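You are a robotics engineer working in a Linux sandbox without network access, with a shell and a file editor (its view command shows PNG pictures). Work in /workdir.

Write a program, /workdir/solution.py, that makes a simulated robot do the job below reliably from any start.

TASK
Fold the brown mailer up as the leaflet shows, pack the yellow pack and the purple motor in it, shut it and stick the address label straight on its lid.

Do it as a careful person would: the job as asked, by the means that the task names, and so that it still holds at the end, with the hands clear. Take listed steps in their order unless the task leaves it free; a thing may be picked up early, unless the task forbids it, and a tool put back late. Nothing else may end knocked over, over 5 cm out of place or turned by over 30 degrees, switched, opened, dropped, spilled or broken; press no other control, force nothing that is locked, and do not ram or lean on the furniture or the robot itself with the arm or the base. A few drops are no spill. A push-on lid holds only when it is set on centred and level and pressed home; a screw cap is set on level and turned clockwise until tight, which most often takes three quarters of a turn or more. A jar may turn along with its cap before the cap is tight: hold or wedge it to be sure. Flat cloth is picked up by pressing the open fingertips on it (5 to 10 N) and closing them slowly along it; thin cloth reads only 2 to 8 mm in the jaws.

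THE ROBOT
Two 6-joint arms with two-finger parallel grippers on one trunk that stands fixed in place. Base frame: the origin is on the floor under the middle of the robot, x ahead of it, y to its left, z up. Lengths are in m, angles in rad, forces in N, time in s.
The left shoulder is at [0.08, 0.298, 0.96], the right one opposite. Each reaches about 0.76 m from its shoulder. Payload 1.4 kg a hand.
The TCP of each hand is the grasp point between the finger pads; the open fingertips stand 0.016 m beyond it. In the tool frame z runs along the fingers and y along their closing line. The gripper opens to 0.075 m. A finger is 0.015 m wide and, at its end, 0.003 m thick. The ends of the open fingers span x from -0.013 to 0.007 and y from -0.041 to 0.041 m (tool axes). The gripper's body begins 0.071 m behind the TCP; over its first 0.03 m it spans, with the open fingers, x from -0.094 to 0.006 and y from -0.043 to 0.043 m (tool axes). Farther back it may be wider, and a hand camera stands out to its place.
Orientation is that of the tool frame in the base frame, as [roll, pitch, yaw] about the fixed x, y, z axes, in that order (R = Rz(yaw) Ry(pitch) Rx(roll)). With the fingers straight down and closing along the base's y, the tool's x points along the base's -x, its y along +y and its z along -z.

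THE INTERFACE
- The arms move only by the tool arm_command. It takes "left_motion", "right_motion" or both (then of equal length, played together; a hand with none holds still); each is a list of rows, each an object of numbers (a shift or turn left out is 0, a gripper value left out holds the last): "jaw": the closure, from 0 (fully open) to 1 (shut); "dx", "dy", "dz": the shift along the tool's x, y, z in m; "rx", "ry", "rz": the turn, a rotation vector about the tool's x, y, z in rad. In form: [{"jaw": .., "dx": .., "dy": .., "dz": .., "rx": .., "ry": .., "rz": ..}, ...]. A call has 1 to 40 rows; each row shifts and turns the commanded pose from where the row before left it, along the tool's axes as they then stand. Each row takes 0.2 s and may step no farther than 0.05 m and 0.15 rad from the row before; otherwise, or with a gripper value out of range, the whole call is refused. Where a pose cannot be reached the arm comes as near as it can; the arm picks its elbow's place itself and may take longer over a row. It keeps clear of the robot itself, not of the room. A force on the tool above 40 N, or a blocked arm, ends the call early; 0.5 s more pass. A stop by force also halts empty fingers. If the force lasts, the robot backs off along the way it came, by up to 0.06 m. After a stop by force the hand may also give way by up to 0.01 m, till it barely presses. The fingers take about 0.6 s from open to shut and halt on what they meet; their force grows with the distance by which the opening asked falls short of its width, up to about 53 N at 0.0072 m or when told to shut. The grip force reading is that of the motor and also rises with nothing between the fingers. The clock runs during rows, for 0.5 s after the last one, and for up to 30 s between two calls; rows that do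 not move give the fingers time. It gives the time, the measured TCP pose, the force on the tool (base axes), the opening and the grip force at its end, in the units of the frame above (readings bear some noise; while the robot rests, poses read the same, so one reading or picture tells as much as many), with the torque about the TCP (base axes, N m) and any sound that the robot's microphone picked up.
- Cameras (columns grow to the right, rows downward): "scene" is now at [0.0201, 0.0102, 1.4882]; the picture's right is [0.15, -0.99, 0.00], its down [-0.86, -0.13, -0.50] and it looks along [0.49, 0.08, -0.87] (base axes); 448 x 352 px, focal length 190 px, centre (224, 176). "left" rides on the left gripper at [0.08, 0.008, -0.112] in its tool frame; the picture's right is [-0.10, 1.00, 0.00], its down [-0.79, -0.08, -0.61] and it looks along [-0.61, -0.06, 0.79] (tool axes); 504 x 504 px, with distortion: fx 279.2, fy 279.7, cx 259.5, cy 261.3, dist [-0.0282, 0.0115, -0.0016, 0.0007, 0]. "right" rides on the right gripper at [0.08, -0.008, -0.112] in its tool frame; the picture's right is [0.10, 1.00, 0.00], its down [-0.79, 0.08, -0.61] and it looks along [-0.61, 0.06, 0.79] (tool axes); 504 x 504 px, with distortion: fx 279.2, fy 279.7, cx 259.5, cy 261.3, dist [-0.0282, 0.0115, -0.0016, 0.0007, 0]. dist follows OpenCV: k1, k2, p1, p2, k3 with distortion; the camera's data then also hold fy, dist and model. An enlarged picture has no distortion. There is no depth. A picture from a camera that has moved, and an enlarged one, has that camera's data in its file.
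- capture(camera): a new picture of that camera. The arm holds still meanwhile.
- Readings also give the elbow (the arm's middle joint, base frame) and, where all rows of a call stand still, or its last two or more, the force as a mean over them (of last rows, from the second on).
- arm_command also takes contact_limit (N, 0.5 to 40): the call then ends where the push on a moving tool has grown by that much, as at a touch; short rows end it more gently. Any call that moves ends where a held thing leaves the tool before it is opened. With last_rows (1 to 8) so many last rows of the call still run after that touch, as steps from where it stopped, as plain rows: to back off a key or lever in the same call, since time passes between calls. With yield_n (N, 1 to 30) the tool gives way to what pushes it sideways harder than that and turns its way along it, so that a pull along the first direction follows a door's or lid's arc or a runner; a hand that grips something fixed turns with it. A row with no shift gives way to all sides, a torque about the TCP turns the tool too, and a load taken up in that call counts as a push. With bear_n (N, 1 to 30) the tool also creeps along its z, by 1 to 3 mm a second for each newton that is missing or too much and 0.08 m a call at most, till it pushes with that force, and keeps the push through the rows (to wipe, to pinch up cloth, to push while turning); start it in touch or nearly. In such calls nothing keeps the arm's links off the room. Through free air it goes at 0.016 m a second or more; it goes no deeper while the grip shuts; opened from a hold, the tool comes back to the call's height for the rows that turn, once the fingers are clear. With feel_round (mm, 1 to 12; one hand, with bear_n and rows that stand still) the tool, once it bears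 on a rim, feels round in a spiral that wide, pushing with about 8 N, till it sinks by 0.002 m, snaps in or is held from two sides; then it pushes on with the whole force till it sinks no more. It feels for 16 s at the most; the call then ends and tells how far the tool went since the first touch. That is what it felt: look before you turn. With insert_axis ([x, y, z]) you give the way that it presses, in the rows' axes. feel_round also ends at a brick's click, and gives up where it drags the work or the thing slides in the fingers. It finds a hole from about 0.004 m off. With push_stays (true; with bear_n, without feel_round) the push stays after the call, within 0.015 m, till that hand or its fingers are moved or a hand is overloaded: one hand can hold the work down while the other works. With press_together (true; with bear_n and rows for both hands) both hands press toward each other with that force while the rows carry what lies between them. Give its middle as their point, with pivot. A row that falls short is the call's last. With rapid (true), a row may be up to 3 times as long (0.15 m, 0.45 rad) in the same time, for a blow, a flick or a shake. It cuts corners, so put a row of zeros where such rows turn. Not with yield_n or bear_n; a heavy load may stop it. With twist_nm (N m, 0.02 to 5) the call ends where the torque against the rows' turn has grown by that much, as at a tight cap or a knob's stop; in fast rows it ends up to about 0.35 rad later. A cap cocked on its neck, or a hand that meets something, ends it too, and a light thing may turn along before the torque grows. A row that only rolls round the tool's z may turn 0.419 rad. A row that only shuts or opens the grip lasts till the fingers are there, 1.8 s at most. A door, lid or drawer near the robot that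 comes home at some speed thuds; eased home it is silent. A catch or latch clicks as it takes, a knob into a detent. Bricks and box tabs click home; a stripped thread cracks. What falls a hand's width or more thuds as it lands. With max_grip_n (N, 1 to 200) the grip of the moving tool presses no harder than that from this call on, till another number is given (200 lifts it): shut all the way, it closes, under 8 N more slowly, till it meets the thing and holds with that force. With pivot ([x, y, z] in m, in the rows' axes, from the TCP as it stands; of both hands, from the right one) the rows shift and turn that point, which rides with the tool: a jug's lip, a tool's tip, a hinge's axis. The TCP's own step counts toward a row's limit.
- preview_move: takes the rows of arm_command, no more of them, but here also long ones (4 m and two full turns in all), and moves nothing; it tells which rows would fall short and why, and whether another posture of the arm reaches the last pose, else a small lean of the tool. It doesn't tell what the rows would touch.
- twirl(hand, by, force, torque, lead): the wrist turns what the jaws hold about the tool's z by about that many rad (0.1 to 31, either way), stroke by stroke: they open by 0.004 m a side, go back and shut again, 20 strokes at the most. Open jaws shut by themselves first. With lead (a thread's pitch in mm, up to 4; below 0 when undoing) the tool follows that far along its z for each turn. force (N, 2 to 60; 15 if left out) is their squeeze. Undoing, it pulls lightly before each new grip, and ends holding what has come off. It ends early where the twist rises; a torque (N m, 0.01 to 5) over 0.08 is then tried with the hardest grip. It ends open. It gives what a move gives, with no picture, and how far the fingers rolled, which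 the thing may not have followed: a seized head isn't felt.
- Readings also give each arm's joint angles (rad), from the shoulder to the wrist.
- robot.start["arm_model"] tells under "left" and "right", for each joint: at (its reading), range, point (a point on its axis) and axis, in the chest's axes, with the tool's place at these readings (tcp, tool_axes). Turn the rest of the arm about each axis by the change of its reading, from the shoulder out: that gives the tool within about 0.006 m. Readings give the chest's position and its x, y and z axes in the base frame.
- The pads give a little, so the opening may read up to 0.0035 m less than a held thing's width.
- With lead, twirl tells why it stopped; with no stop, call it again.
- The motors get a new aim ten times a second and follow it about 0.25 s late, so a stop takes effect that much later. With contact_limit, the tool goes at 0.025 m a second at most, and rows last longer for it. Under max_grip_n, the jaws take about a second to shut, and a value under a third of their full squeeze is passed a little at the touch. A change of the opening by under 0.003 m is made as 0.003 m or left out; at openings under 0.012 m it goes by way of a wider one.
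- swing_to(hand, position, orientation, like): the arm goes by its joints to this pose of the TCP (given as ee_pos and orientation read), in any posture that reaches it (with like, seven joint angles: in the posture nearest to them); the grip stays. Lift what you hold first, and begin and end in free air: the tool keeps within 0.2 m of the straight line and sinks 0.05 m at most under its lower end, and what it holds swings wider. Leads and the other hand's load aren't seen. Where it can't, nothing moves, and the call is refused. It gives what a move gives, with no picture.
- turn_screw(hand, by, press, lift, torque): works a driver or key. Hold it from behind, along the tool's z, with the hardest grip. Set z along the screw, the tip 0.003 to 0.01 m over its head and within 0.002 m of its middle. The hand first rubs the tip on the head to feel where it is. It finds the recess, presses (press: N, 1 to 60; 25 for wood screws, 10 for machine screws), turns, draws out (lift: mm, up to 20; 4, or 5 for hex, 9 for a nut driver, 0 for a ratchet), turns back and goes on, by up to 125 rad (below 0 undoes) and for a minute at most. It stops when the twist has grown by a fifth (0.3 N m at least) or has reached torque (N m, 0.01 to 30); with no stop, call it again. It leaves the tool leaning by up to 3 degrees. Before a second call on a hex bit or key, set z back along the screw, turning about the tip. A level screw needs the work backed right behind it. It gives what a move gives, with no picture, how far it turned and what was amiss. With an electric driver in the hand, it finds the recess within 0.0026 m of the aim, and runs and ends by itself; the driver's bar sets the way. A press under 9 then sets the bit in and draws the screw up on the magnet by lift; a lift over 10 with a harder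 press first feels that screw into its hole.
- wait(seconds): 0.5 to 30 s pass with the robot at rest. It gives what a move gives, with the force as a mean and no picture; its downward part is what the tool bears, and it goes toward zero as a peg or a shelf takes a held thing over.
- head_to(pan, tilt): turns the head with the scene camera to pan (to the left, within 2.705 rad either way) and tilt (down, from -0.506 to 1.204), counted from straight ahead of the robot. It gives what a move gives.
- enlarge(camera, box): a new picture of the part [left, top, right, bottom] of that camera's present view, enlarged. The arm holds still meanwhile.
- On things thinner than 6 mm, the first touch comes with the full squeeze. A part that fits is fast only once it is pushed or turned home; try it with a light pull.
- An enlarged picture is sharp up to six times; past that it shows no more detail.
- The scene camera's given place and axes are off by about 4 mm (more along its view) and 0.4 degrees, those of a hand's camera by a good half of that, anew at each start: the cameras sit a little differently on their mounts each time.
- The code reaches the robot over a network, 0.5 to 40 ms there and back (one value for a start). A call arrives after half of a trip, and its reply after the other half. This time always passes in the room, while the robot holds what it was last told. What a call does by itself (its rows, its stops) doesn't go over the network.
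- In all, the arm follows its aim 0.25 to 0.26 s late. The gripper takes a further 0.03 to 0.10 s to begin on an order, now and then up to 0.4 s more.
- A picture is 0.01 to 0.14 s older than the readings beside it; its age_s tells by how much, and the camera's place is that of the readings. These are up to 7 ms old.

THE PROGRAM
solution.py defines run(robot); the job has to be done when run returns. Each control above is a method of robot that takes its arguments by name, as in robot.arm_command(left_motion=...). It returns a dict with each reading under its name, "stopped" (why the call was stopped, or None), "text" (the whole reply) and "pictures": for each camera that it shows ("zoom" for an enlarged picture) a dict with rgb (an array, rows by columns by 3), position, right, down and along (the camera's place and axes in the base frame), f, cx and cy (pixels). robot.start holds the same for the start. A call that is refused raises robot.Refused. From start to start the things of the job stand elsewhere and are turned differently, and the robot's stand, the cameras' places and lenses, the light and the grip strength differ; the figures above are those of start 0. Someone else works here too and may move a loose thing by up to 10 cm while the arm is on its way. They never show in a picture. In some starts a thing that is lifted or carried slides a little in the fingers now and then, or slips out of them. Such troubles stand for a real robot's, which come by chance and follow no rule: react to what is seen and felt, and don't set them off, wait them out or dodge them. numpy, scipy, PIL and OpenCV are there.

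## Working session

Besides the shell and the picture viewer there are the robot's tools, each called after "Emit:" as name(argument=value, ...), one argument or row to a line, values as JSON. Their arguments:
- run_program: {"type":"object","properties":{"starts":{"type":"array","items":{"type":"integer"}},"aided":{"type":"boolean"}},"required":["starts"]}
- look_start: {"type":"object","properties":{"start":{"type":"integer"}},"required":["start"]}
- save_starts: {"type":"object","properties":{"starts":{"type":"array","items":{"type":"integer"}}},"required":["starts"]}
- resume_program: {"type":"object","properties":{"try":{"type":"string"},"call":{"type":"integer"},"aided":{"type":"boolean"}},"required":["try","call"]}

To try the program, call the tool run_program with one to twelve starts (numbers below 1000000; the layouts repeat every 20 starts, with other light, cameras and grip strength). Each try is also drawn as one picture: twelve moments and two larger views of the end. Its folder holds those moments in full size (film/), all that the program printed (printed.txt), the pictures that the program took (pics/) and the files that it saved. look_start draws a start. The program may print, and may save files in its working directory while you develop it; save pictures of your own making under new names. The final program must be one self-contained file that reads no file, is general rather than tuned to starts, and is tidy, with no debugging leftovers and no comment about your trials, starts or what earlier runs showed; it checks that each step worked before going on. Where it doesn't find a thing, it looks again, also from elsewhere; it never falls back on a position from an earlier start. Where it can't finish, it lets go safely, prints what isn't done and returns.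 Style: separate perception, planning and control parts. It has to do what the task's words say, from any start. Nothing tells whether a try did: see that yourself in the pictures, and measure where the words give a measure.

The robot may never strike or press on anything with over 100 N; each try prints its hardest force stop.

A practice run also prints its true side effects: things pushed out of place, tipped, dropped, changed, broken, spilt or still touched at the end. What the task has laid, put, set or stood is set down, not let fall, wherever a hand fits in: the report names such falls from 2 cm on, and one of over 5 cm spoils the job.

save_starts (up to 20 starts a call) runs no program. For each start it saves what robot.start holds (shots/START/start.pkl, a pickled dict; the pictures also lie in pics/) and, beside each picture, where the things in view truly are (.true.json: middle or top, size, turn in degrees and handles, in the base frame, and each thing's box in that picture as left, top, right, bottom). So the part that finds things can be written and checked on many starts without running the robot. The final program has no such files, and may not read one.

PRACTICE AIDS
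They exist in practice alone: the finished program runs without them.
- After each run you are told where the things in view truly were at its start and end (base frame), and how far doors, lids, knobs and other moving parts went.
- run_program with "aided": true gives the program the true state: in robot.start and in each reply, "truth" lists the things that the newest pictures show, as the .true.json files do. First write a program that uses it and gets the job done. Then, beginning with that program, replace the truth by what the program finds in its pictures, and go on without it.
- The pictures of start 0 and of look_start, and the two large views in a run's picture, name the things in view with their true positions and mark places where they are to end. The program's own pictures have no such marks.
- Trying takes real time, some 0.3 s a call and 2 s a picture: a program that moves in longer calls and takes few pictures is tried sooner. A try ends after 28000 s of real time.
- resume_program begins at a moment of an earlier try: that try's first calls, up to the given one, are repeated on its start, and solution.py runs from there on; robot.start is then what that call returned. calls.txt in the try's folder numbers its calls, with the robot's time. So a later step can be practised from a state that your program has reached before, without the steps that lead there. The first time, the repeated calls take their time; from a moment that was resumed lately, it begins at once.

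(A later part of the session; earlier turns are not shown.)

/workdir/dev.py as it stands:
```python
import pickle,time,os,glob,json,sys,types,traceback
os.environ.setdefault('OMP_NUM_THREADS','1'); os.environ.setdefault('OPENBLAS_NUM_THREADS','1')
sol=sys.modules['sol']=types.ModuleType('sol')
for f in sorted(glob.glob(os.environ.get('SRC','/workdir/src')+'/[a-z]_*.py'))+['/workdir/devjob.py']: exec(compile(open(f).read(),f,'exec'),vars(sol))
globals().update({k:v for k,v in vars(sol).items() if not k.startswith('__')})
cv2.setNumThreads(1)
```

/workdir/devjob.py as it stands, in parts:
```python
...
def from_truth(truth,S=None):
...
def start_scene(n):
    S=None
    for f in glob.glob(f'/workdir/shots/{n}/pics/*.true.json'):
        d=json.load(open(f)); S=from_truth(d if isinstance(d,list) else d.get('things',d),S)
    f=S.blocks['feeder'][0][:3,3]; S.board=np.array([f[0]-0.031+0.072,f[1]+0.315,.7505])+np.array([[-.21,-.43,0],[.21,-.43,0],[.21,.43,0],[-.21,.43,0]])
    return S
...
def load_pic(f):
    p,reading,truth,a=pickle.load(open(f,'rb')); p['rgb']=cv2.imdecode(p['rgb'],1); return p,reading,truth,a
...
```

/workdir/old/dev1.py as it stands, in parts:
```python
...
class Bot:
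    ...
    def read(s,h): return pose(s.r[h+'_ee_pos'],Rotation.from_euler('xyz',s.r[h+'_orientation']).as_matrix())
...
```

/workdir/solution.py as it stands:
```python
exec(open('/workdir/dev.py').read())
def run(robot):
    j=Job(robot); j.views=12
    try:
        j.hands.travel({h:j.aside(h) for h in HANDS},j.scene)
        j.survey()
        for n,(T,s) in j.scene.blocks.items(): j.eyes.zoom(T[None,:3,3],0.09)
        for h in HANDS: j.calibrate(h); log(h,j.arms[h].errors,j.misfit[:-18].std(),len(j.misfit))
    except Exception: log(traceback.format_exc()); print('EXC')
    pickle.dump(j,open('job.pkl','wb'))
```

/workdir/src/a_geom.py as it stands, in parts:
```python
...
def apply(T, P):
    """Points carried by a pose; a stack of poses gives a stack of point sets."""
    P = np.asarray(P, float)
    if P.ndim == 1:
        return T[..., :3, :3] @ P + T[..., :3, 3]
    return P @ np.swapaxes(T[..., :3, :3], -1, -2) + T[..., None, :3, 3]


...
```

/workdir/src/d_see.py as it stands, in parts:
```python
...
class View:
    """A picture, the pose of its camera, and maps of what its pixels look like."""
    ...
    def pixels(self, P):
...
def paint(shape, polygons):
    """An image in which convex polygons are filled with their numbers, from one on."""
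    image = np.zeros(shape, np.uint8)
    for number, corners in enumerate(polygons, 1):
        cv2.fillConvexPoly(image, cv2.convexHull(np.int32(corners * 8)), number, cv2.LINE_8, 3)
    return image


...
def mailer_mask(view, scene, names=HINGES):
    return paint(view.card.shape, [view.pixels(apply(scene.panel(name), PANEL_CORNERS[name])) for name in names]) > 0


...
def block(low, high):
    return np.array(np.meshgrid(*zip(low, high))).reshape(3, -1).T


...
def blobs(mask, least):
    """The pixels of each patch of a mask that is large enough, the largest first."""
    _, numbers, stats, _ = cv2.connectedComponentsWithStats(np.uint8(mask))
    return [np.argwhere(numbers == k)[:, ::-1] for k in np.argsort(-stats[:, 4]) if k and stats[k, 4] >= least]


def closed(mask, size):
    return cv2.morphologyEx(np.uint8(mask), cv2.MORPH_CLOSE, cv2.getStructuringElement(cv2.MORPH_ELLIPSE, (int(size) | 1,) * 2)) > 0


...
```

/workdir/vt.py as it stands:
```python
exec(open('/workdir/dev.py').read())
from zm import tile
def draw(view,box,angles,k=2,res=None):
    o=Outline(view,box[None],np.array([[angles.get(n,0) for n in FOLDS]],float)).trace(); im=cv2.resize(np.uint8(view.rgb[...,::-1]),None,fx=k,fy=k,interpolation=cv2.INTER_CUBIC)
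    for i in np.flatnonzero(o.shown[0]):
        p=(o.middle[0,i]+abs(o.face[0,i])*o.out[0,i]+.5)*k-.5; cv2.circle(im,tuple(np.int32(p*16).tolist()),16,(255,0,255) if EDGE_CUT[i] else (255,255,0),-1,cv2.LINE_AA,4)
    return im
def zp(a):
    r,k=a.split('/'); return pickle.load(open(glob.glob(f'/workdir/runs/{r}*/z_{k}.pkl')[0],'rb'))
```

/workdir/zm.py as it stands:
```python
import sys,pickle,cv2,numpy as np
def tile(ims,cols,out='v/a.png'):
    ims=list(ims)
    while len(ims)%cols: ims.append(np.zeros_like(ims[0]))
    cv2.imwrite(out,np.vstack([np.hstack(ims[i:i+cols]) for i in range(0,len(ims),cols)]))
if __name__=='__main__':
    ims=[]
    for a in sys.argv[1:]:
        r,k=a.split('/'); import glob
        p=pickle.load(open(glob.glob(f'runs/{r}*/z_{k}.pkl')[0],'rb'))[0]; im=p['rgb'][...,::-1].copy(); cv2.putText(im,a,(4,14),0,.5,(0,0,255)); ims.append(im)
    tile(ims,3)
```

```bash
cd /workdir && for r in 047 060 062 066 068 070 071; do echo "== $r"; cat runs/${r}_start3/solution.py | cut -c1-220; done; cat runs/068_start3/printed.txt | cut -c1-200 | head -70
```

```text
== 047
exec(open('/workdir/dev.py').read())
def run(robot):
    j=DevJob(robot,3); j.look(); j.watch='front back'
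    j.attempt_step(j.raise_front); j.b.mark(); j.watch='front back'
    j.attempt_step(j.crease_front,tries=1); j.b.mark(); j.slow=True; j.watch='front back lid wing* outerL'
    j.attempt_step(j.crease_back,tries=1); j.b.mark()
    if j.scene.angles['back']<65 or j.scene.angles['front']<65: return
    for w in ('front','back'):
        j.watch='front back %s_earL'%w
        j.attempt_step(j.fold_ear,w,'L',tries=1); j.b.mark()
== 060
exec(open('/workdir/dev.py').read())
def run(robot):
    j=DevJob(robot,3); j.probe=None
    j.watch='back front lid back_ear*'; j.slow=True
    j.attempt_step(j.crease_back); j.b.mark()
    j.watch='back front lid ear*'
    for w,t in (('back','L'),('back','R'),('front','L'),('front','R')): j.slow=w=='back'; j.attempt_step(j.fold_ear,w,t)
    j.b.mark(); j.attempt_step(j.stand_back_wall); j.b.mark()
    j.slow=True; j.watch='back front front_earL back_earL outerL topL innerL'
    j.attempt_step(j.roll_side,'L',tries=1); j.b.mark(); print(j.b.sounds)
== 062
exec(open('/workdir/dev.py').read())
def run(robot):
    j=DevJob(robot,3); j.probe=None
    j.watch='back front lid ear*'
    j.attempt_step(j.set_back_wall,68)
    for w,t in (('back','L'),('back','R'),('front','L'),('front','R')):
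        j.slow=w=='back'
        for k in range(2):
            if j.scene.angles[w+'_ear'+t]<80: j.attempt_step(j.fold_ear,w,t); j.attempt+=1
    j.b.mark(); j.attempt_step(j.set_back_wall,87); j.b.mark()
    j.slow=True; j.watch='back front front_earL back_earL outerL topL innerL'
    j.attempt_step(j.roll_side,'L',tries=1); j.b.mark(); print(j.b.sounds)
== 066
exec(open('/workdir/dev.py').read())
def run(robot):
    j=DevJob(robot,3)
    for t in "LR":
        if j.latched(t): continue
        j.watch='back front outer%s top%s inner%s'%(t,t,t)
        j.roll_side(t); j.attempt_step(j.seat_side,t,tries=1)
        j.attempt_step(j.carry,pose([0.42,0.095 if t=='L' else 0.0,0.7505],rot(Z*rad(-88))),tries=1); j.b.mark()
    j.watch='back'
    for n in ('pack','motor'):
        if np.linalg.norm((inv(j.scene.box)@j.scene.blocks[n][0])[:2,3])>0.07:
            j.attempt_step(j.pack,n,tries=1); print(np.round(inv(j.scene.box)@j.scene.blocks[n][0],3)[:3].tolist()); j.b.mark()
    j.slow=True; j.watch='lid tuck wing*'
    for t in 'LR':
        if j.scene.angles['wing'+t]<85: j.attempt_step(j.fold_wing,t,tries=1); j.b.mark()
    if j.scene.angles['tuck']<40: j.attempt_step(j.fold_tuck,tries=1); j.b.mark()
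    j.attempt_step(j.shut_lid,tries=1); j.b.mark()
== 068
exec(open('/workdir/dev.py').read())
def run(robot):
    j=DevJob(robot,3)
    if robot.start['t']>600:
        j.slow=True; j.watch='back front lid tuck wing*'
        j.attempt_step(j.shut_lid,tries=1); j.b.mark()
        F=j.scene.blocks['feeder'][0][:3,3]; j.b.zoom(F,0.1)
        for P,R in (([-0.12,0.0,0.07],aim(0,50,0)),([-0.03,0.1,0.07],aim(-90,35,-100)),([0.0,0.0,0.09],DOWN)):
            try: j.hands.travel({'right':Way(pose(F+P,R),0.075)},j.scene); j.b.cap('right')
            except Trouble as e: print(e)
        print([t for t in j.b.last.get('truth',[]) if 'label' in t['name']])
        j.b.wait(20); j.look()
        return
    for t in "LR":
        j.watch='back front outer%s top%s inner%s'%(t,t,t)
        j.attempt_step(j.roll_side,t,tries=1); j.attempt_step(j.seat_side,t,tries=1)
        j.watch='back'
        j.attempt_step(j.carry,pose([0.42,0.095 if t=='L' else 0.0,0.7505],rot(Z*rad(-88))),tries=1); j.b.mark()
== 070
exec(open('/workdir/dev.py').read())
def run(robot):
    j=DevJob(robot,3)
    note=j.note; j.note=lambda *a: None
    for n in ('pack','motor'):
        if np.linalg.norm((inv(j.scene.box)@j.scene.blocks[n][0])[:2,3])>0.07:
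            def inhand(tag):
                t=[t for t in j.b.last.get('truth',[]) if t['name'].endswith(n)]
                if t: t=t[0]; T=j.b.pose('left'); print(tag,'o%.1f g%.0f'%(1e3*j.b.opening('left'),j.b.reading['left_grip_force']),'inhand',(1e3*apply(inv(T),np.array(t['centre']))).round().tolist(),'inbox',(1e3*apply(in
            j.note=inhand
            j.attempt_step(j.pack,n,tries=1)
    j.note=lambda *a: None
    for t in 'LR':
        if j.scene.angles['wing'+t]<85: j.b.mark(); j.attempt_step(j.fold_wing,t,tries=1)
    if j.scene.angles['tuck']<40: j.attempt_step(j.fold_tuck,tries=1); j.b.mark()
    j.slow=True; j.watch='back front lid tuck wing*'; j.note=note
    if j.scene.angles['lid']<60: j.attempt_step(j.shut_lid,tries=1); j.b.mark()
    j.b.wait(10); j.b.st('after 10 s'); j.scene=j.scene.but(lid=90,tuck=90)
    F=j.scene.blocks['feeder'][0][:3,3]; j.label=pose([F[0]-0.031,F[1],0.824],rot(-Z*np.pi/2))
    def snap(tag):
        j.b.zoom(apply(j.b.pose('right'),TIP)+0.03*X,0.1)
        if tag in (2,3,4,5,8,10,11): j.b.cap('right')
        note(tag,'lid'); print([(t['centre'],t['yaw'],t['tilt'],t['foot_top_z']) for t in j.b.last.get('truth',[]) if 'label' in t['name']])
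    j.note=snap
    j.take_label(); j.b.mark()
== 071
exec(open('/workdir/dev.py').read())
def run(robot):
    j=DevJob(robot,3)
    note=j.note; j.note=lambda *a: None
    for t in 'LL':
        if j.scene.angles['wing'+t]<85: j.attempt_step(j.fold_wing,t,tries=1); j.b.mark(); j.attempt+=1
    j.watch='back front lid tuck wing*'; j.note=note; j.b.fm='%s=%.1f'
    if j.scene.angles['lid']<60: j.attempt_step(j.shut_lid,tries=1); j.b.mark()
    j.scene=j.scene.but(lid=90,tuck=90)
    F=j.scene.blocks['feeder'][0][:3,3]; j.label=pose([F[0]-0.031,F[1],0.824],rot(-Z*np.pi/2))
    lab=lambda:[t for t in j.b.last.get('truth',[]) if 'address' in t['name']]
    def snap(tag):
        if tag>9: j.b.cap('right')
        note(tag,'lid'); print([(t['centre'],t['yaw'],t['tilt'],t['foot_top_z']) for t in lab()])
    j.note=snap; j.b.zoom(F+0.15*Y,0.3)
    j.attempt_step(j.stick_label,tries=1); j.b.mark()
    j.label=pose(lab()[0]['centre'][:2]+[0.817],rot(Z*rad(lab()[0]['yaw']))) if lab() else j.scene.box@LABEL_SEAT
    j.note=lambda tag: snap(0) if tag%5==2 else None
    j.attempt_step(j.smooth_label,tries=1); j.b.mark(); j.b.wait(20); j.b.zoom(None,0.12); snap(0)
/workdir/runs/062_start3/mark_3_319.00.pkl 319.0
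plan roll the side wall left v=-1.52e-05 lean=30.9 first_lean=12.4 first_across=56.7 across=31.6 hold_u=0.0459 hold_skew=35 hold_flip=-0.777 room 11 cost 6 15.5s
1 o12/30 back=87 front=85 innerL=0 outerL=0 topL=-0 | 411 -11 -92.0 t0 l err[1, 0, 1] F[0, -1, 0] r err[1, -3, 2] F[1, 0, 0]
2 o12/3 back=86 front=84 innerL=0 outerL=0 topL=-0 | 410 -11 -92.0 t0 l err[1, 0, 1] F[1, -1, 1] r err[1, -1, 2] F[0, 1, -1]
3 o12/3 back=86 front=87 innerL=0 outerL=0 topL=-0 | 410 -11 -92.0 t0 l err[1, 0, 1] F[1, -1, 0] r err[2, 0, 2] F[-1, -1, 12]
7 o12/3 back=86 front=88 innerL=7 outerL=20 topL=8 | 409 -11 -92.0 t0 l err[2, -2, 0] F[-1, 1, -2] r err[2, -3, 1] F[2, -1, 6]
8 o12/3 back=86 front=88 innerL=8 outerL=20 topL=8 | 409 -11 -92.0 t0 l err[2, -2, 0] F[0, 1, -3] r err[1, -2, 2] F[1, 1, 13]
18 o36/3 back=86 front=88 innerL=50 outerL=89 topL=98 | 409 -12 -92.0 t0 l err[5, -3, 1] F[-1, -1, 1] r err[1, -2, 2] F[1, -1, 16]
19 o28/3 back=86 front=88 innerL=61 outerL=89 topL=98 | 409 -12 -92.0 t0 l err[3, -2, 0] F[0, 0, 1] r err[1, -3, 2] F[1, -1, 13]
20 o22/3 back=86 front=88 innerL=81 outerL=90 topL=84 | 409 -12 -92.0 t0 l err[3, -2, 5] F[2, -2, 6] r err[1, -3, 2] F[-1, -1, 11]
TEXT arm_command ['stopped in row 1 (left hand): the held thing left the tool; the commanded pose is now the measured one']
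21 o13/3 back=86 front=88 innerL=106 outerL=90 topL=69 | 409 -12 -93.0 t0 l err[4, 0, 4] F[0, -1, 4] r err[1, -2, 2] F[-2, 1, 15]
22 o9/3 back=86 front=88 innerL=111 outerL=90 topL=69 | 409 -12 -93.0 t0 l err[2, -1, 4] F[-1, -1, 4] r err[2, -2, 2] F[1, -1, 17]
stroke o19/3 back=86 front=88 innerL=104 outerL=90 topL=71 | 409 -12 -93.0 t0 l err[2, -1, 2] F[4, -2, 5] r err[2, -2, 2] F[0, 0, 16]
eased o18/3 back=86 front=88 innerL=105 outerL=90 topL=70 | 409 -12 -93.0 t0 l err[2, -2, -1] F[3, 1, 2] r err[2, -2, 2] F[1, -1, 16]
stroke o19/3 back=86 front=88 innerL=102 outerL=90 topL=78 | 409 -12 -92.0 t0 l err[-3, -2, -1] F[6, 0, 5] r err[1, -2, 2] F[1, -1, 15]
TEXT arm_command ['heard: click']
SOUND arm_command ['heard: click']
eased o18/3 back=88 front=88 innerL=100 outerL=90 topL=81 | 409 -12 -92.0 t0 l err[-3, -1, -2] F[3, -1, 4] r err[1, -2, 2] F[0, 1, 14]
23 o30/3 back=88 front=88 innerL=98 outerL=90 topL=81 | 409 -12 -92.0 t0 l err[-2, 0, -1] F[0, 1, 0] r err[1, -2, 2] F[1, 0, 15]
24 o30/3 back=89 front=89 innerL=98 outerL=90 topL=81 | 409 -12 -92.0 t1 l err[0, 1, -3] F[1, 0, 0] r err[1, -2, 2] F[0, 0, 15]
25 o30/3 back=89 front=89 innerL=98 outerL=90 topL=81 | 409 -11 -92.0 t0 l err[0, 0, -3] F[1, 1, 0] r err[3, -1, 2] F[1, 0, 0]
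26 o30/3 back=92 front=89 innerL=98 outerL=90 topL=81 | 409 -11 -93.0 t3 l err[0, 0, -3] F[1, 1, 0] r err[1, -1, 2] F[0, 1, 6]
27 o30/30 back=89 front=89 innerL=98 outerL=90 topL=81 | 409 -11 -93.0 t0 l err[0, 0, -3] F[1, 1, 0] r err[2, -2, 0] F[0, 0, 0]
28 o30/30 back=89 front=89 innerL=98 outerL=90 topL=81 | 409 -11 -93.0 t0 l err[0, 0, -3] F[1, 2, -1] r err[1, -2, -3] F[-1, 1, -1]
look t=374 back=89 beL=89 beR=87 front=89 feL=89 feR=93 innerL=98 outerL=90 topL=81 | 409 -11 -93.0 t0
plan seat the side wall left v=0 tilt=8.33 flip=0.529 room 18 cost 1 1.7s
1 o0/20 back=89 front=89 innerL=98 outerL=90 topL=81 | 409 -11 -93.0 t0 l err[0, 0, 2] F[0, -1, 0] r err[-1, -3, -2] F[0, 0, -1]
2 o0/20 back=89 front=89 innerL=89 outerL=90 topL=90 | 409 -11 -93.0 t0 l err[2, -1, -1] F[0, 0, 14] r err[-1, -3, -2] F[1, 0, 0]
4 o0/20 back=89 front=89 innerL=89 outerL=90 topL=90 | 409 -11 -93.0 t0 l err[-2, -2, -3] F[0, 0, -1] r err[-1, -3, -2] F[0, 0, -1]
look t=389 back=89 beL=89 beR=87 front=89 feL=89 feR=93 innerL=89 outerL=90 topL=90 | 409 -11 -93.0 t0
plan move the mailer left u=0.028 skew=-0.0227 flip=0.639 room 19 cost 1 11.6s
1 o30/20 back=89 | 409 -11 -93.0 t0 l err[1, 1, 2] F[3, 2, 0] r err[-1, -3, -2] F[0, 0, 0]
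2 o3/20 back=89 | 409 -12 -93.0 t0 l err[0, -1, 1] F[1, 0, 1] r err[-1, -3, -2] F[-1, 0, -1]
7 o3/20 back=89 | 418 92 -88.0 t0 l err[2, -1, 1] F[-1, 0, 1] r err[-1, -3, -2] F[0, 0, 0]
9 o30/20 back=89 | 418 92 -88.0 t0 l err[2, 0, -3] F[2, 2, 0] r err[-1, -3, -2] F[0, -1, -1]
look t=415 back=89 beL=89 beR=87 front=89 feL=89 feR=93 innerL=89 outerL=90 topL=90 | 418 92 -88.0 t0
MARK  164 t=415
plan roll the side wall right v=0.00449 lean=35.2 first_lean=0 first_across=45.5 across=28.8 hold_u=0.0511 hold_skew=-24.9 hold_flip=0.957 room 3 cost 21 15.3s
1 o30/12 back=89 front=89 innerR=1 outerR=0 topR=1 | 418 92 -88.0 t0 l err[-2, 1, 2] F[0, 0, 1] r err[1, -4, -1] F[0, 0, 0]
2 o3/12 back=89 front=90 innerR=1 outerR=0 topR=1 | 419 92 -88.0 t0 l err[-1, 1, 2] F[1, 0, 0] r err[1, -4, -1] F[0, 0, 0]
3 o3/12 back=89 front=90 innerR=1 outerR=1 topR=1 | 418 92 -88.0 t1 l err[-2, 2, 2] F[2, 1, 12] r err[1, -4, -1] F[0, 0, 0]
7 o3/11 back=89 front=90 innerR=8 outerR=20 topR=8 | 414 93 -88.0 t1 l err[-1, -3, 2] F[-2, -2, 5] r err[0, -3, -2] F[1, 0, -1]
8 o3/11 back=89 front=90 innerR=8 outerR=20 topR=9 | 414 93 -88.0 t1 l err[-1, -2, 2] F[-1, 0, 14] r err[0, -4, -3] F[2, 0, -1]
18 o3/36 back=89 front=89 innerR=54 outerR=89 topR=98 | 414 93 -88.0 t0 l err[0, -2, 2] F[-1, 0, 14] r err[-1, -3, -4] F[-1, -1, 2]
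19 o3/29 back=89 front=89 innerR=62 outerR=89 topR=98 | 414 93 -88.0 t0 l err[0, -2, 2] F[0, 0, 15] r err[-2, -4, -4] F[0, 0, 0]
TEXT arm_command ['stopped in row 1 (right hand): the held thing left the tool; the commanded pose is now the measured one']
20 o3/21 back=89 front=89 innerR=91 outerR=90 topR=77 | 414 93 -88.0 t0 l err[-1, -2, 2] F[0, 0, 16] r err[-3, -3, 0] F[0, 1, 1]
TEXT arm_command ['stopped in row 1 (right hand): the held thing left the tool; the commanded pose is now the measured one']
21 o3/14 back=89 front=89 innerR=107 outerR=90 topR=70 | 415 93 -88.0 t0 l err[0, -2, 2] F[0, 0, 15] r err[-2, -2, -2] F[-1, 0, 1]
22 o3/10 back=89 front=89 innerR=110 outerR=90 topR=70 | 415 93 -88.0 t0 l err[0, -2, 2] F[0, 1, 16] r err[-1, -2, -2] F[0, 1, 0]
stroke o3/18 back=89 front=89 innerR=110 outerR=90 topR=69 | 415 93 -88.0 t0 l err[0, -2, 2] F[0, 1, 15] r err[3, -4, -2] F[-4, -2, 4]
eased o3/18 back=89 front=89 innerR=110 outerR=90 topR=69 | 415 93 -88.0 t0 l err[0, -2, 2] F[-1, 1, 14] r err[2, -3, -1] F[-1, -1, 5]
stroke o3/18 back=89 front=89 innerR=103 outerR=90 topR=78 | 415 93 -88.0 t0 l err[0, -2, 2] F[0, 0, 14] r err[4, -3, -2] F[-7, -2, 6]
eased o3/18 back=89 front=89 innerR=102 outerR=90 topR=79 | 415 93 -88.0 t0 l err[0, -2, 2] F[-1, 0, 15] r err[3, -3, -2] F[-5, 1, 1]
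TEXT arm_command ['heard: click']
SOUND arm_command ['heard: click']
stroke o3/18 back=89 front=89 innerR=100 outerR=90 topR=80 | 414 92 -88.0 t0 l err[0, -2, 2] F[0, 1, 16] r err[4, -4, -3] F[-8, -2, 6]
eased o3/18 back=89 front=89 innerR=100 outerR=90 topR=80 | 414 92 -88.0 t0 l err[0, -2, 2] F[-1, 0, 13] r err[4, -5, -3] F[-2, 0, 4]
23 o3/30 back=89 front=89 innerR=97 outerR=90 topR=82 | 414 92 -88.0 t0 l err[0, -2, 2] F[0, 0, 14] r err[-1, 4, 5] F[1, 0, 1]
24 o3/30 back=89 front=89 innerR=97 outerR=90 topR=82 | 414 92 -88.0 t0 l err[0, -2, 2] F[0, 1, 15] r err[1, -1, -2] F[-1, 1, -2]
25 o3/30 back=89 front=89 innerR=97 outerR=90 topR=82 | 414 92 -88.0 t0 l err[-1, -3, 2] F[-1, -2, 2] r err[1, 0, -1] F[0, 0, 0]
26 o3/30 back=89 front=90 innerR=97 outerR=90 topR=82 | 415 92 -88.0 t0 l err[-1, -2, 2] F[-2, -1, 2] r err[1, 0, -1] F[-1, 1, 1]
27 o30/30 back=89 front=90 innerR=97 outerR=90 topR=82 | 415 92 -88.0 t0 l err[-2, -2, -1] F[0, 0, 0] r err[1, 0, -1] F[0, 0, 0]
28 o30/30 back=89 front=90 innerR=97 outerR=90 topR=82 | 415 92 -88.0 t0 l err[-2, -3, -5] F[0, 0, 0] r err[1, 0, -1] F[0, 1, 0]
look t=476 back=89 beL=89 beR=90 front=89 feL=89 feR=90 innerL=89 innerR=97 outerL=90 outerR=90 topL=90 topR=82 | 415 92 -88.0 t0
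plan seat the side wall right v=0 tilt=7.79 flip=-0.435 room 18 cost 1 1.7s
1 o20/0 back=89 front=90 innerR=97 outerR=90 topR=82 | 415 92 -88.0 t0 l err[0, -1, 0] F[0, 0, 0] r err[1, -1, 3] F[-2, 2, 0]
2 o20/0 back=89 front=90 innerR=89 outerR=90 topR=90 | 415 92 -88.0 t0 l err[0, -1, 0] F[0, 0, 0] r err[0, -4, -2] F[-1, 0, 15]
4 o20/0 back=89 front=90 innerR=89 outerR=90 topR=90 | 415 92 -88.0 t0 l err[0, -1, 0] F[0, 0, 0] r err[1, -1, -5] F[-1, 1, 0]
```

```bash
cd /workdir && cat > /tmp/g.py <<'E'
exec(open('/workdir/dev.py').read())
from zm import tile
ims=[]
for n in (0,4,6,9,12,17):
    for k in (3,):
        p,r,t,a=load_pic(f'runs/072_start{n}/p_00{k}.pkl'); im=p['rgb'][...,::-1].copy(); cv2.putText(im,str(n),(4,14),0,.5,(0,0,255)); ims.append(im)
tile(ims,3)
E
PYTHONPATH=. python3 /tmp/g.py
```

```text
Traceback (most recent call last):
  File "/tmp/g.py", line 1, in <module>
    exec(open('/workdir/dev.py').read())
    ~~~~^^^^^^^^^^^^^^^^^^^^^^^^^^^^^^^^
  File "<string>", line 4, in <module>
  File "/workdir/src/a_geom.py", line 3, in <module>
    import cv2
ModuleNotFoundError: No module named 'cv2'
```

View /workdir/v/a.png

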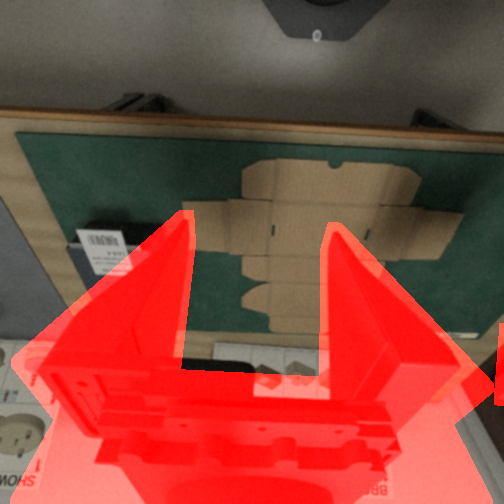

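```bash
cd /workdir && echo $PYTHONPATH && sed -i '1a sys.path.insert(0,"/workdir")' dev.py && head -3 dev.py && python3 /tmp/g.py
```

```text
import pickle,time,os,glob,json,sys,types,traceback
sys.path.insert(0,"/workdir")
os.environ.setdefault('OMP_NUM_THREADS','1'); os.environ.setdefault('OPENBLAS_NUM_THREADS','1')
```

View /workdir/v/a.png

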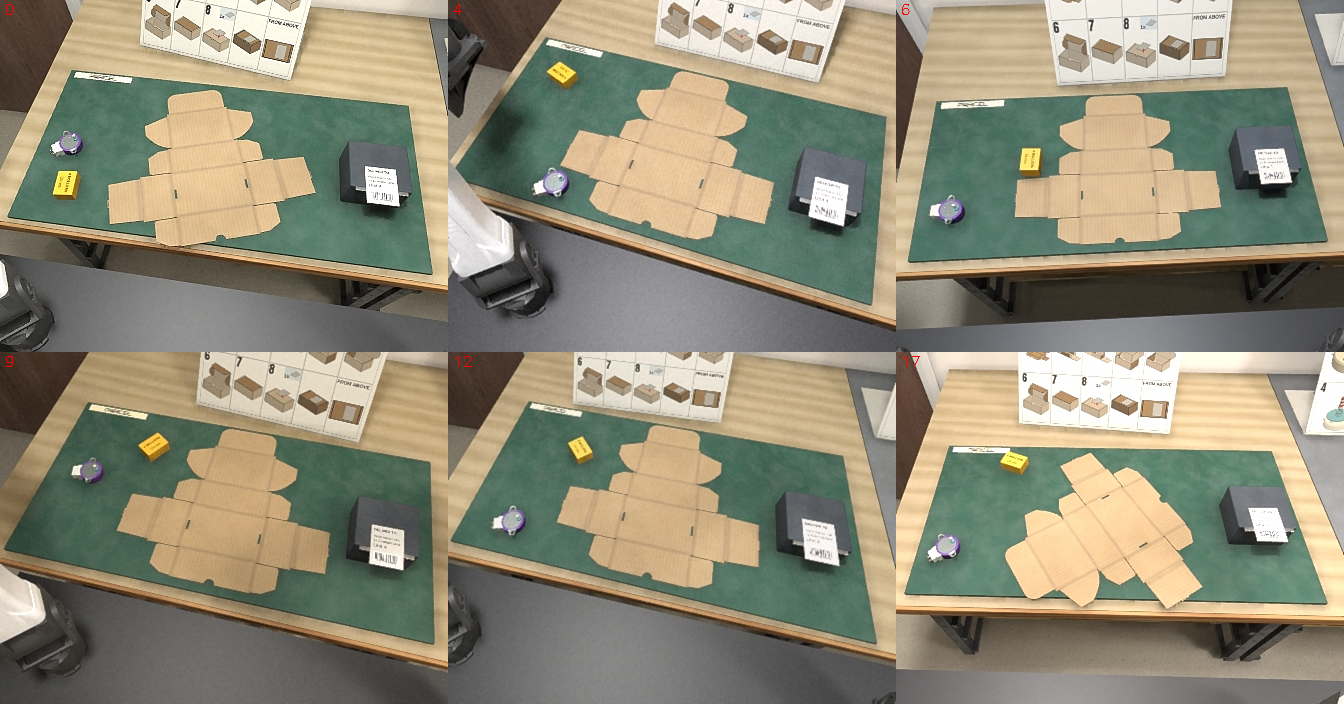

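```bash
cd /workdir && cat > /tmp/g.py <<'E'
exec(open('/workdir/dev.py').read())
from zm import tile
ims=[]
for n in (0,2,4,5,6,9,10,12,14,16,17,19):
    p,r,t,a=load_pic(f'runs/072_start{n}/p_003.pkl'); v=View(p); S=start_scene(n)
    for nm,m in (('pack',v.yellow),('motor',v.purple)):
        x,y=v.pixels(S.blocks[nm][0][:3,3]).round().astype(int); im=np.pad(p['rgb'][...,::-1],((30,30),(30,30),(0,0)))[y:y+60,x:x+60]; mm=np.pad(m,30)[y:y+60,x:x+60]; w=np.pad(v.white,30)[y:y+60,x:x+60]
        ims.append(cv2.resize(np.hstack([im,np.uint8(np.dstack([w,mm,mm]))*255]),None,fx=2,fy=2,interpolation=0))
        print(n,nm,mm.sum(),m.sum(),'pm %.0f'%(v.focal[0]/(v.T[2,3]-.75)),[len(b) for b in blobs(closed(m,5),20)][:4])
tile(ims,6)
E
python3 /tmp/g.py
```

```text
0 pack 491 799 pm 522 [531, 157, 22]
0 motor 98 98 pm 522 [58, 40]
2 pack 171 512 pm 520 [242, 168, 22]
2 motor 136 136 pm 520 [104, 21]
4 pack 399 433 pm 537 [400]
4 motor 111 111 pm 537 [79, 21]
5 pack 434 640 pm 517 [486, 168, 75]
5 motor 33 33 pm 517 []
6 pack 154 258 pm 536 [150]
6 motor 142 142 pm 536 [114]
9 pack 473 709 pm 532 [473, 78, 37]
9 motor 107 107 pm 532 [98]
10 pack 425 444 pm 515 [488]
10 motor 63 63 pm 515 [29, 28]
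12 pack 159 197 pm 472 [230]
12 motor 86 86 pm 472 [72]
14 pack 497 751 pm 530 [499, 108, 76]
14 motor 119 119 pm 530 [95]
16 pack 314 945 pm 567 [560, 379, 24]
16 motor 60 60 pm 567 [40]
17 pack 183 434 pm 517 [248, 125, 51, 25]
17 motor 85 85 pm 517 [49, 30]
19 pack 147 230 pm 515 [120]
19 motor 109 109 pm 515 [71, 32]
```

View /workdir/v/a.png

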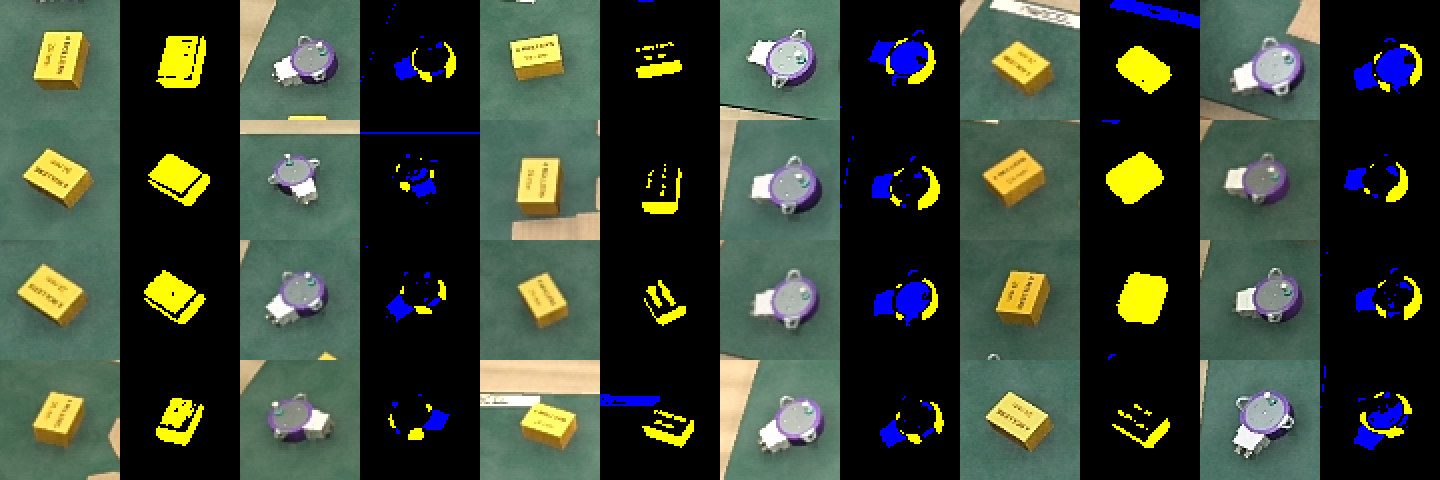

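```bash
cd /workdir && cat > /tmp/g.py <<'E'
exec(open('/workdir/dev.py').read())
from vt import zp
np.set_printoptions(precision=2)
def stats(v,S,tag):
    r,g,b=cv2.split(v.rgb); s=r+g+b+30; yl=(g-b)/s; y2=(1.5*g-b-.5*r)/s; pu=(np.minimum(r+0.2*(b-r),b)-g)/s
    er=lambda m:cv2.erode(np.uint8(m),np.ones((5,5)))>0
    pk=er(paint(r.shape,[v.pixels(apply(S.blocks['pack'][0],block(-SIZES['pack']/2,SIZES['pack']/2)))])); cd=er(er(mailer_mask(v,S)))&(v.card>.5)&~(cv2.dilate(np.uint8(pk),np.ones((15,15)))>0)
    pk&=r>g
    P=lambda a,m,q:np.percentile(a[m],q) if m.any() else None
    print(tag,'pack',P(yl,pk,[5,50]),P(y2,pk,[5,50]),'card',P(yl,cd,[50,99.5]),P(y2,cd,[50,99.5]),'pu',[(pu>t).sum() for t in (.02,.035,.05,.08)])
for n in (0,2,4,5,6,9,10,12,14,16,17,19):
    p,r,t,a=load_pic(f'runs/072_start{n}/p_003.pkl'); stats(View(p),start_scene(n),n)
for f in sorted(glob.glob('runs/07[01]*/z_*.pkl'))[::4]:
    z=pickle.load(open(f,'rb')); S=from_truth(z[-1] if isinstance(z[-1],list) else z[1])
    if 'pack' in S.blocks: stats(View(z[0]),S,f)
E
python3 /tmp/g.py 2>&1 | sed 's/np.int64//g'
```

```text
0 pack [0.22 0.25] [0.2  0.23] card [0.08 0.09] [0.05 0.06] pu [(171), (133), (104), (45)]
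2 pack [0.18 0.22] [0.17 0.21] card [0.08 0.09] [0.06 0.07] pu [(199), (160), (127), (56)]
4 pack [0.18 0.25] [0.17 0.22] card [0.07 0.07] [0.04 0.05] pu [(200), (159), (104), (40)]
5 pack [0.21 0.24] [0.19 0.22] card [0.08 0.08] [0.05 0.06] pu [(85), (48), (30), (8)]
6 pack [0.15 0.18] [0.14 0.17] card [0.07 0.07] [0.04 0.05] pu [(216), (176), (127), (66)]
9 pack [0.16 0.25] [0.13 0.19] card [0.09 0.1 ] [0.05 0.06] pu [(218), (161), (125), (74)]
10 pack [0.17 0.23] [0.14 0.2 ] card [0.07 0.08] [0.05 0.06] pu [(128), (91), (58), (26)]
12 pack [0.19 0.2 ] [0.16 0.18] card [0.08 0.08] [0.05 0.05] pu [(173), (124), (86), (29)]
14 pack [0.21 0.28] [0.18 0.23] card [0.08 0.1 ] [0.06 0.08] pu [(193), (158), (119), (60)]
16 pack [0.2  0.22] [0.18 0.19] card [0.09 0.1 ] [0.06 0.07] pu [(158), (110), (81), (39)]
17 pack [0.16 0.23] [0.16 0.22] card [0.08 0.08] [0.05 0.06] pu [(184), (140), (97), (41)]
19 pack [0.17 0.19] [0.16 0.17] card [0.07 0.07] [0.05 0.05] pu [(164), (133), (98), (29)]
runs/070_start3/z_222.pkl pack [0.06 0.23] [0.03 0.2 ] card [0.07 0.1 ] [0.04 0.06] pu [(547), (481), (414), (297)]
runs/070_start3/z_264.pkl pack [0.06 0.24] [0.03 0.2 ] card [0.08 0.13] [0.05 0.07] pu [(577), (490), (431), (267)]
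runs/070_start3/z_291.pkl pack None None card None None pu [(0), (0), (0), (0)]
runs/070_start3/z_302.pkl pack [0.01 0.07] [0.   0.04] card [0.08 0.08] [0.05 0.05] pu [(0), (0), (0), (0)]
runs/070_start3/z_312.pkl pack [0.01 0.08] [0.01 0.05] card [0.08 0.08] [0.05 0.05] pu [(0), (0), (0), (0)]
runs/071_start3/z_306.pkl pack [0.01 0.07] [0.01 0.04] card [0.07 0.09] [0.04 0.06] pu [(0), (0), (0), (0)]
```

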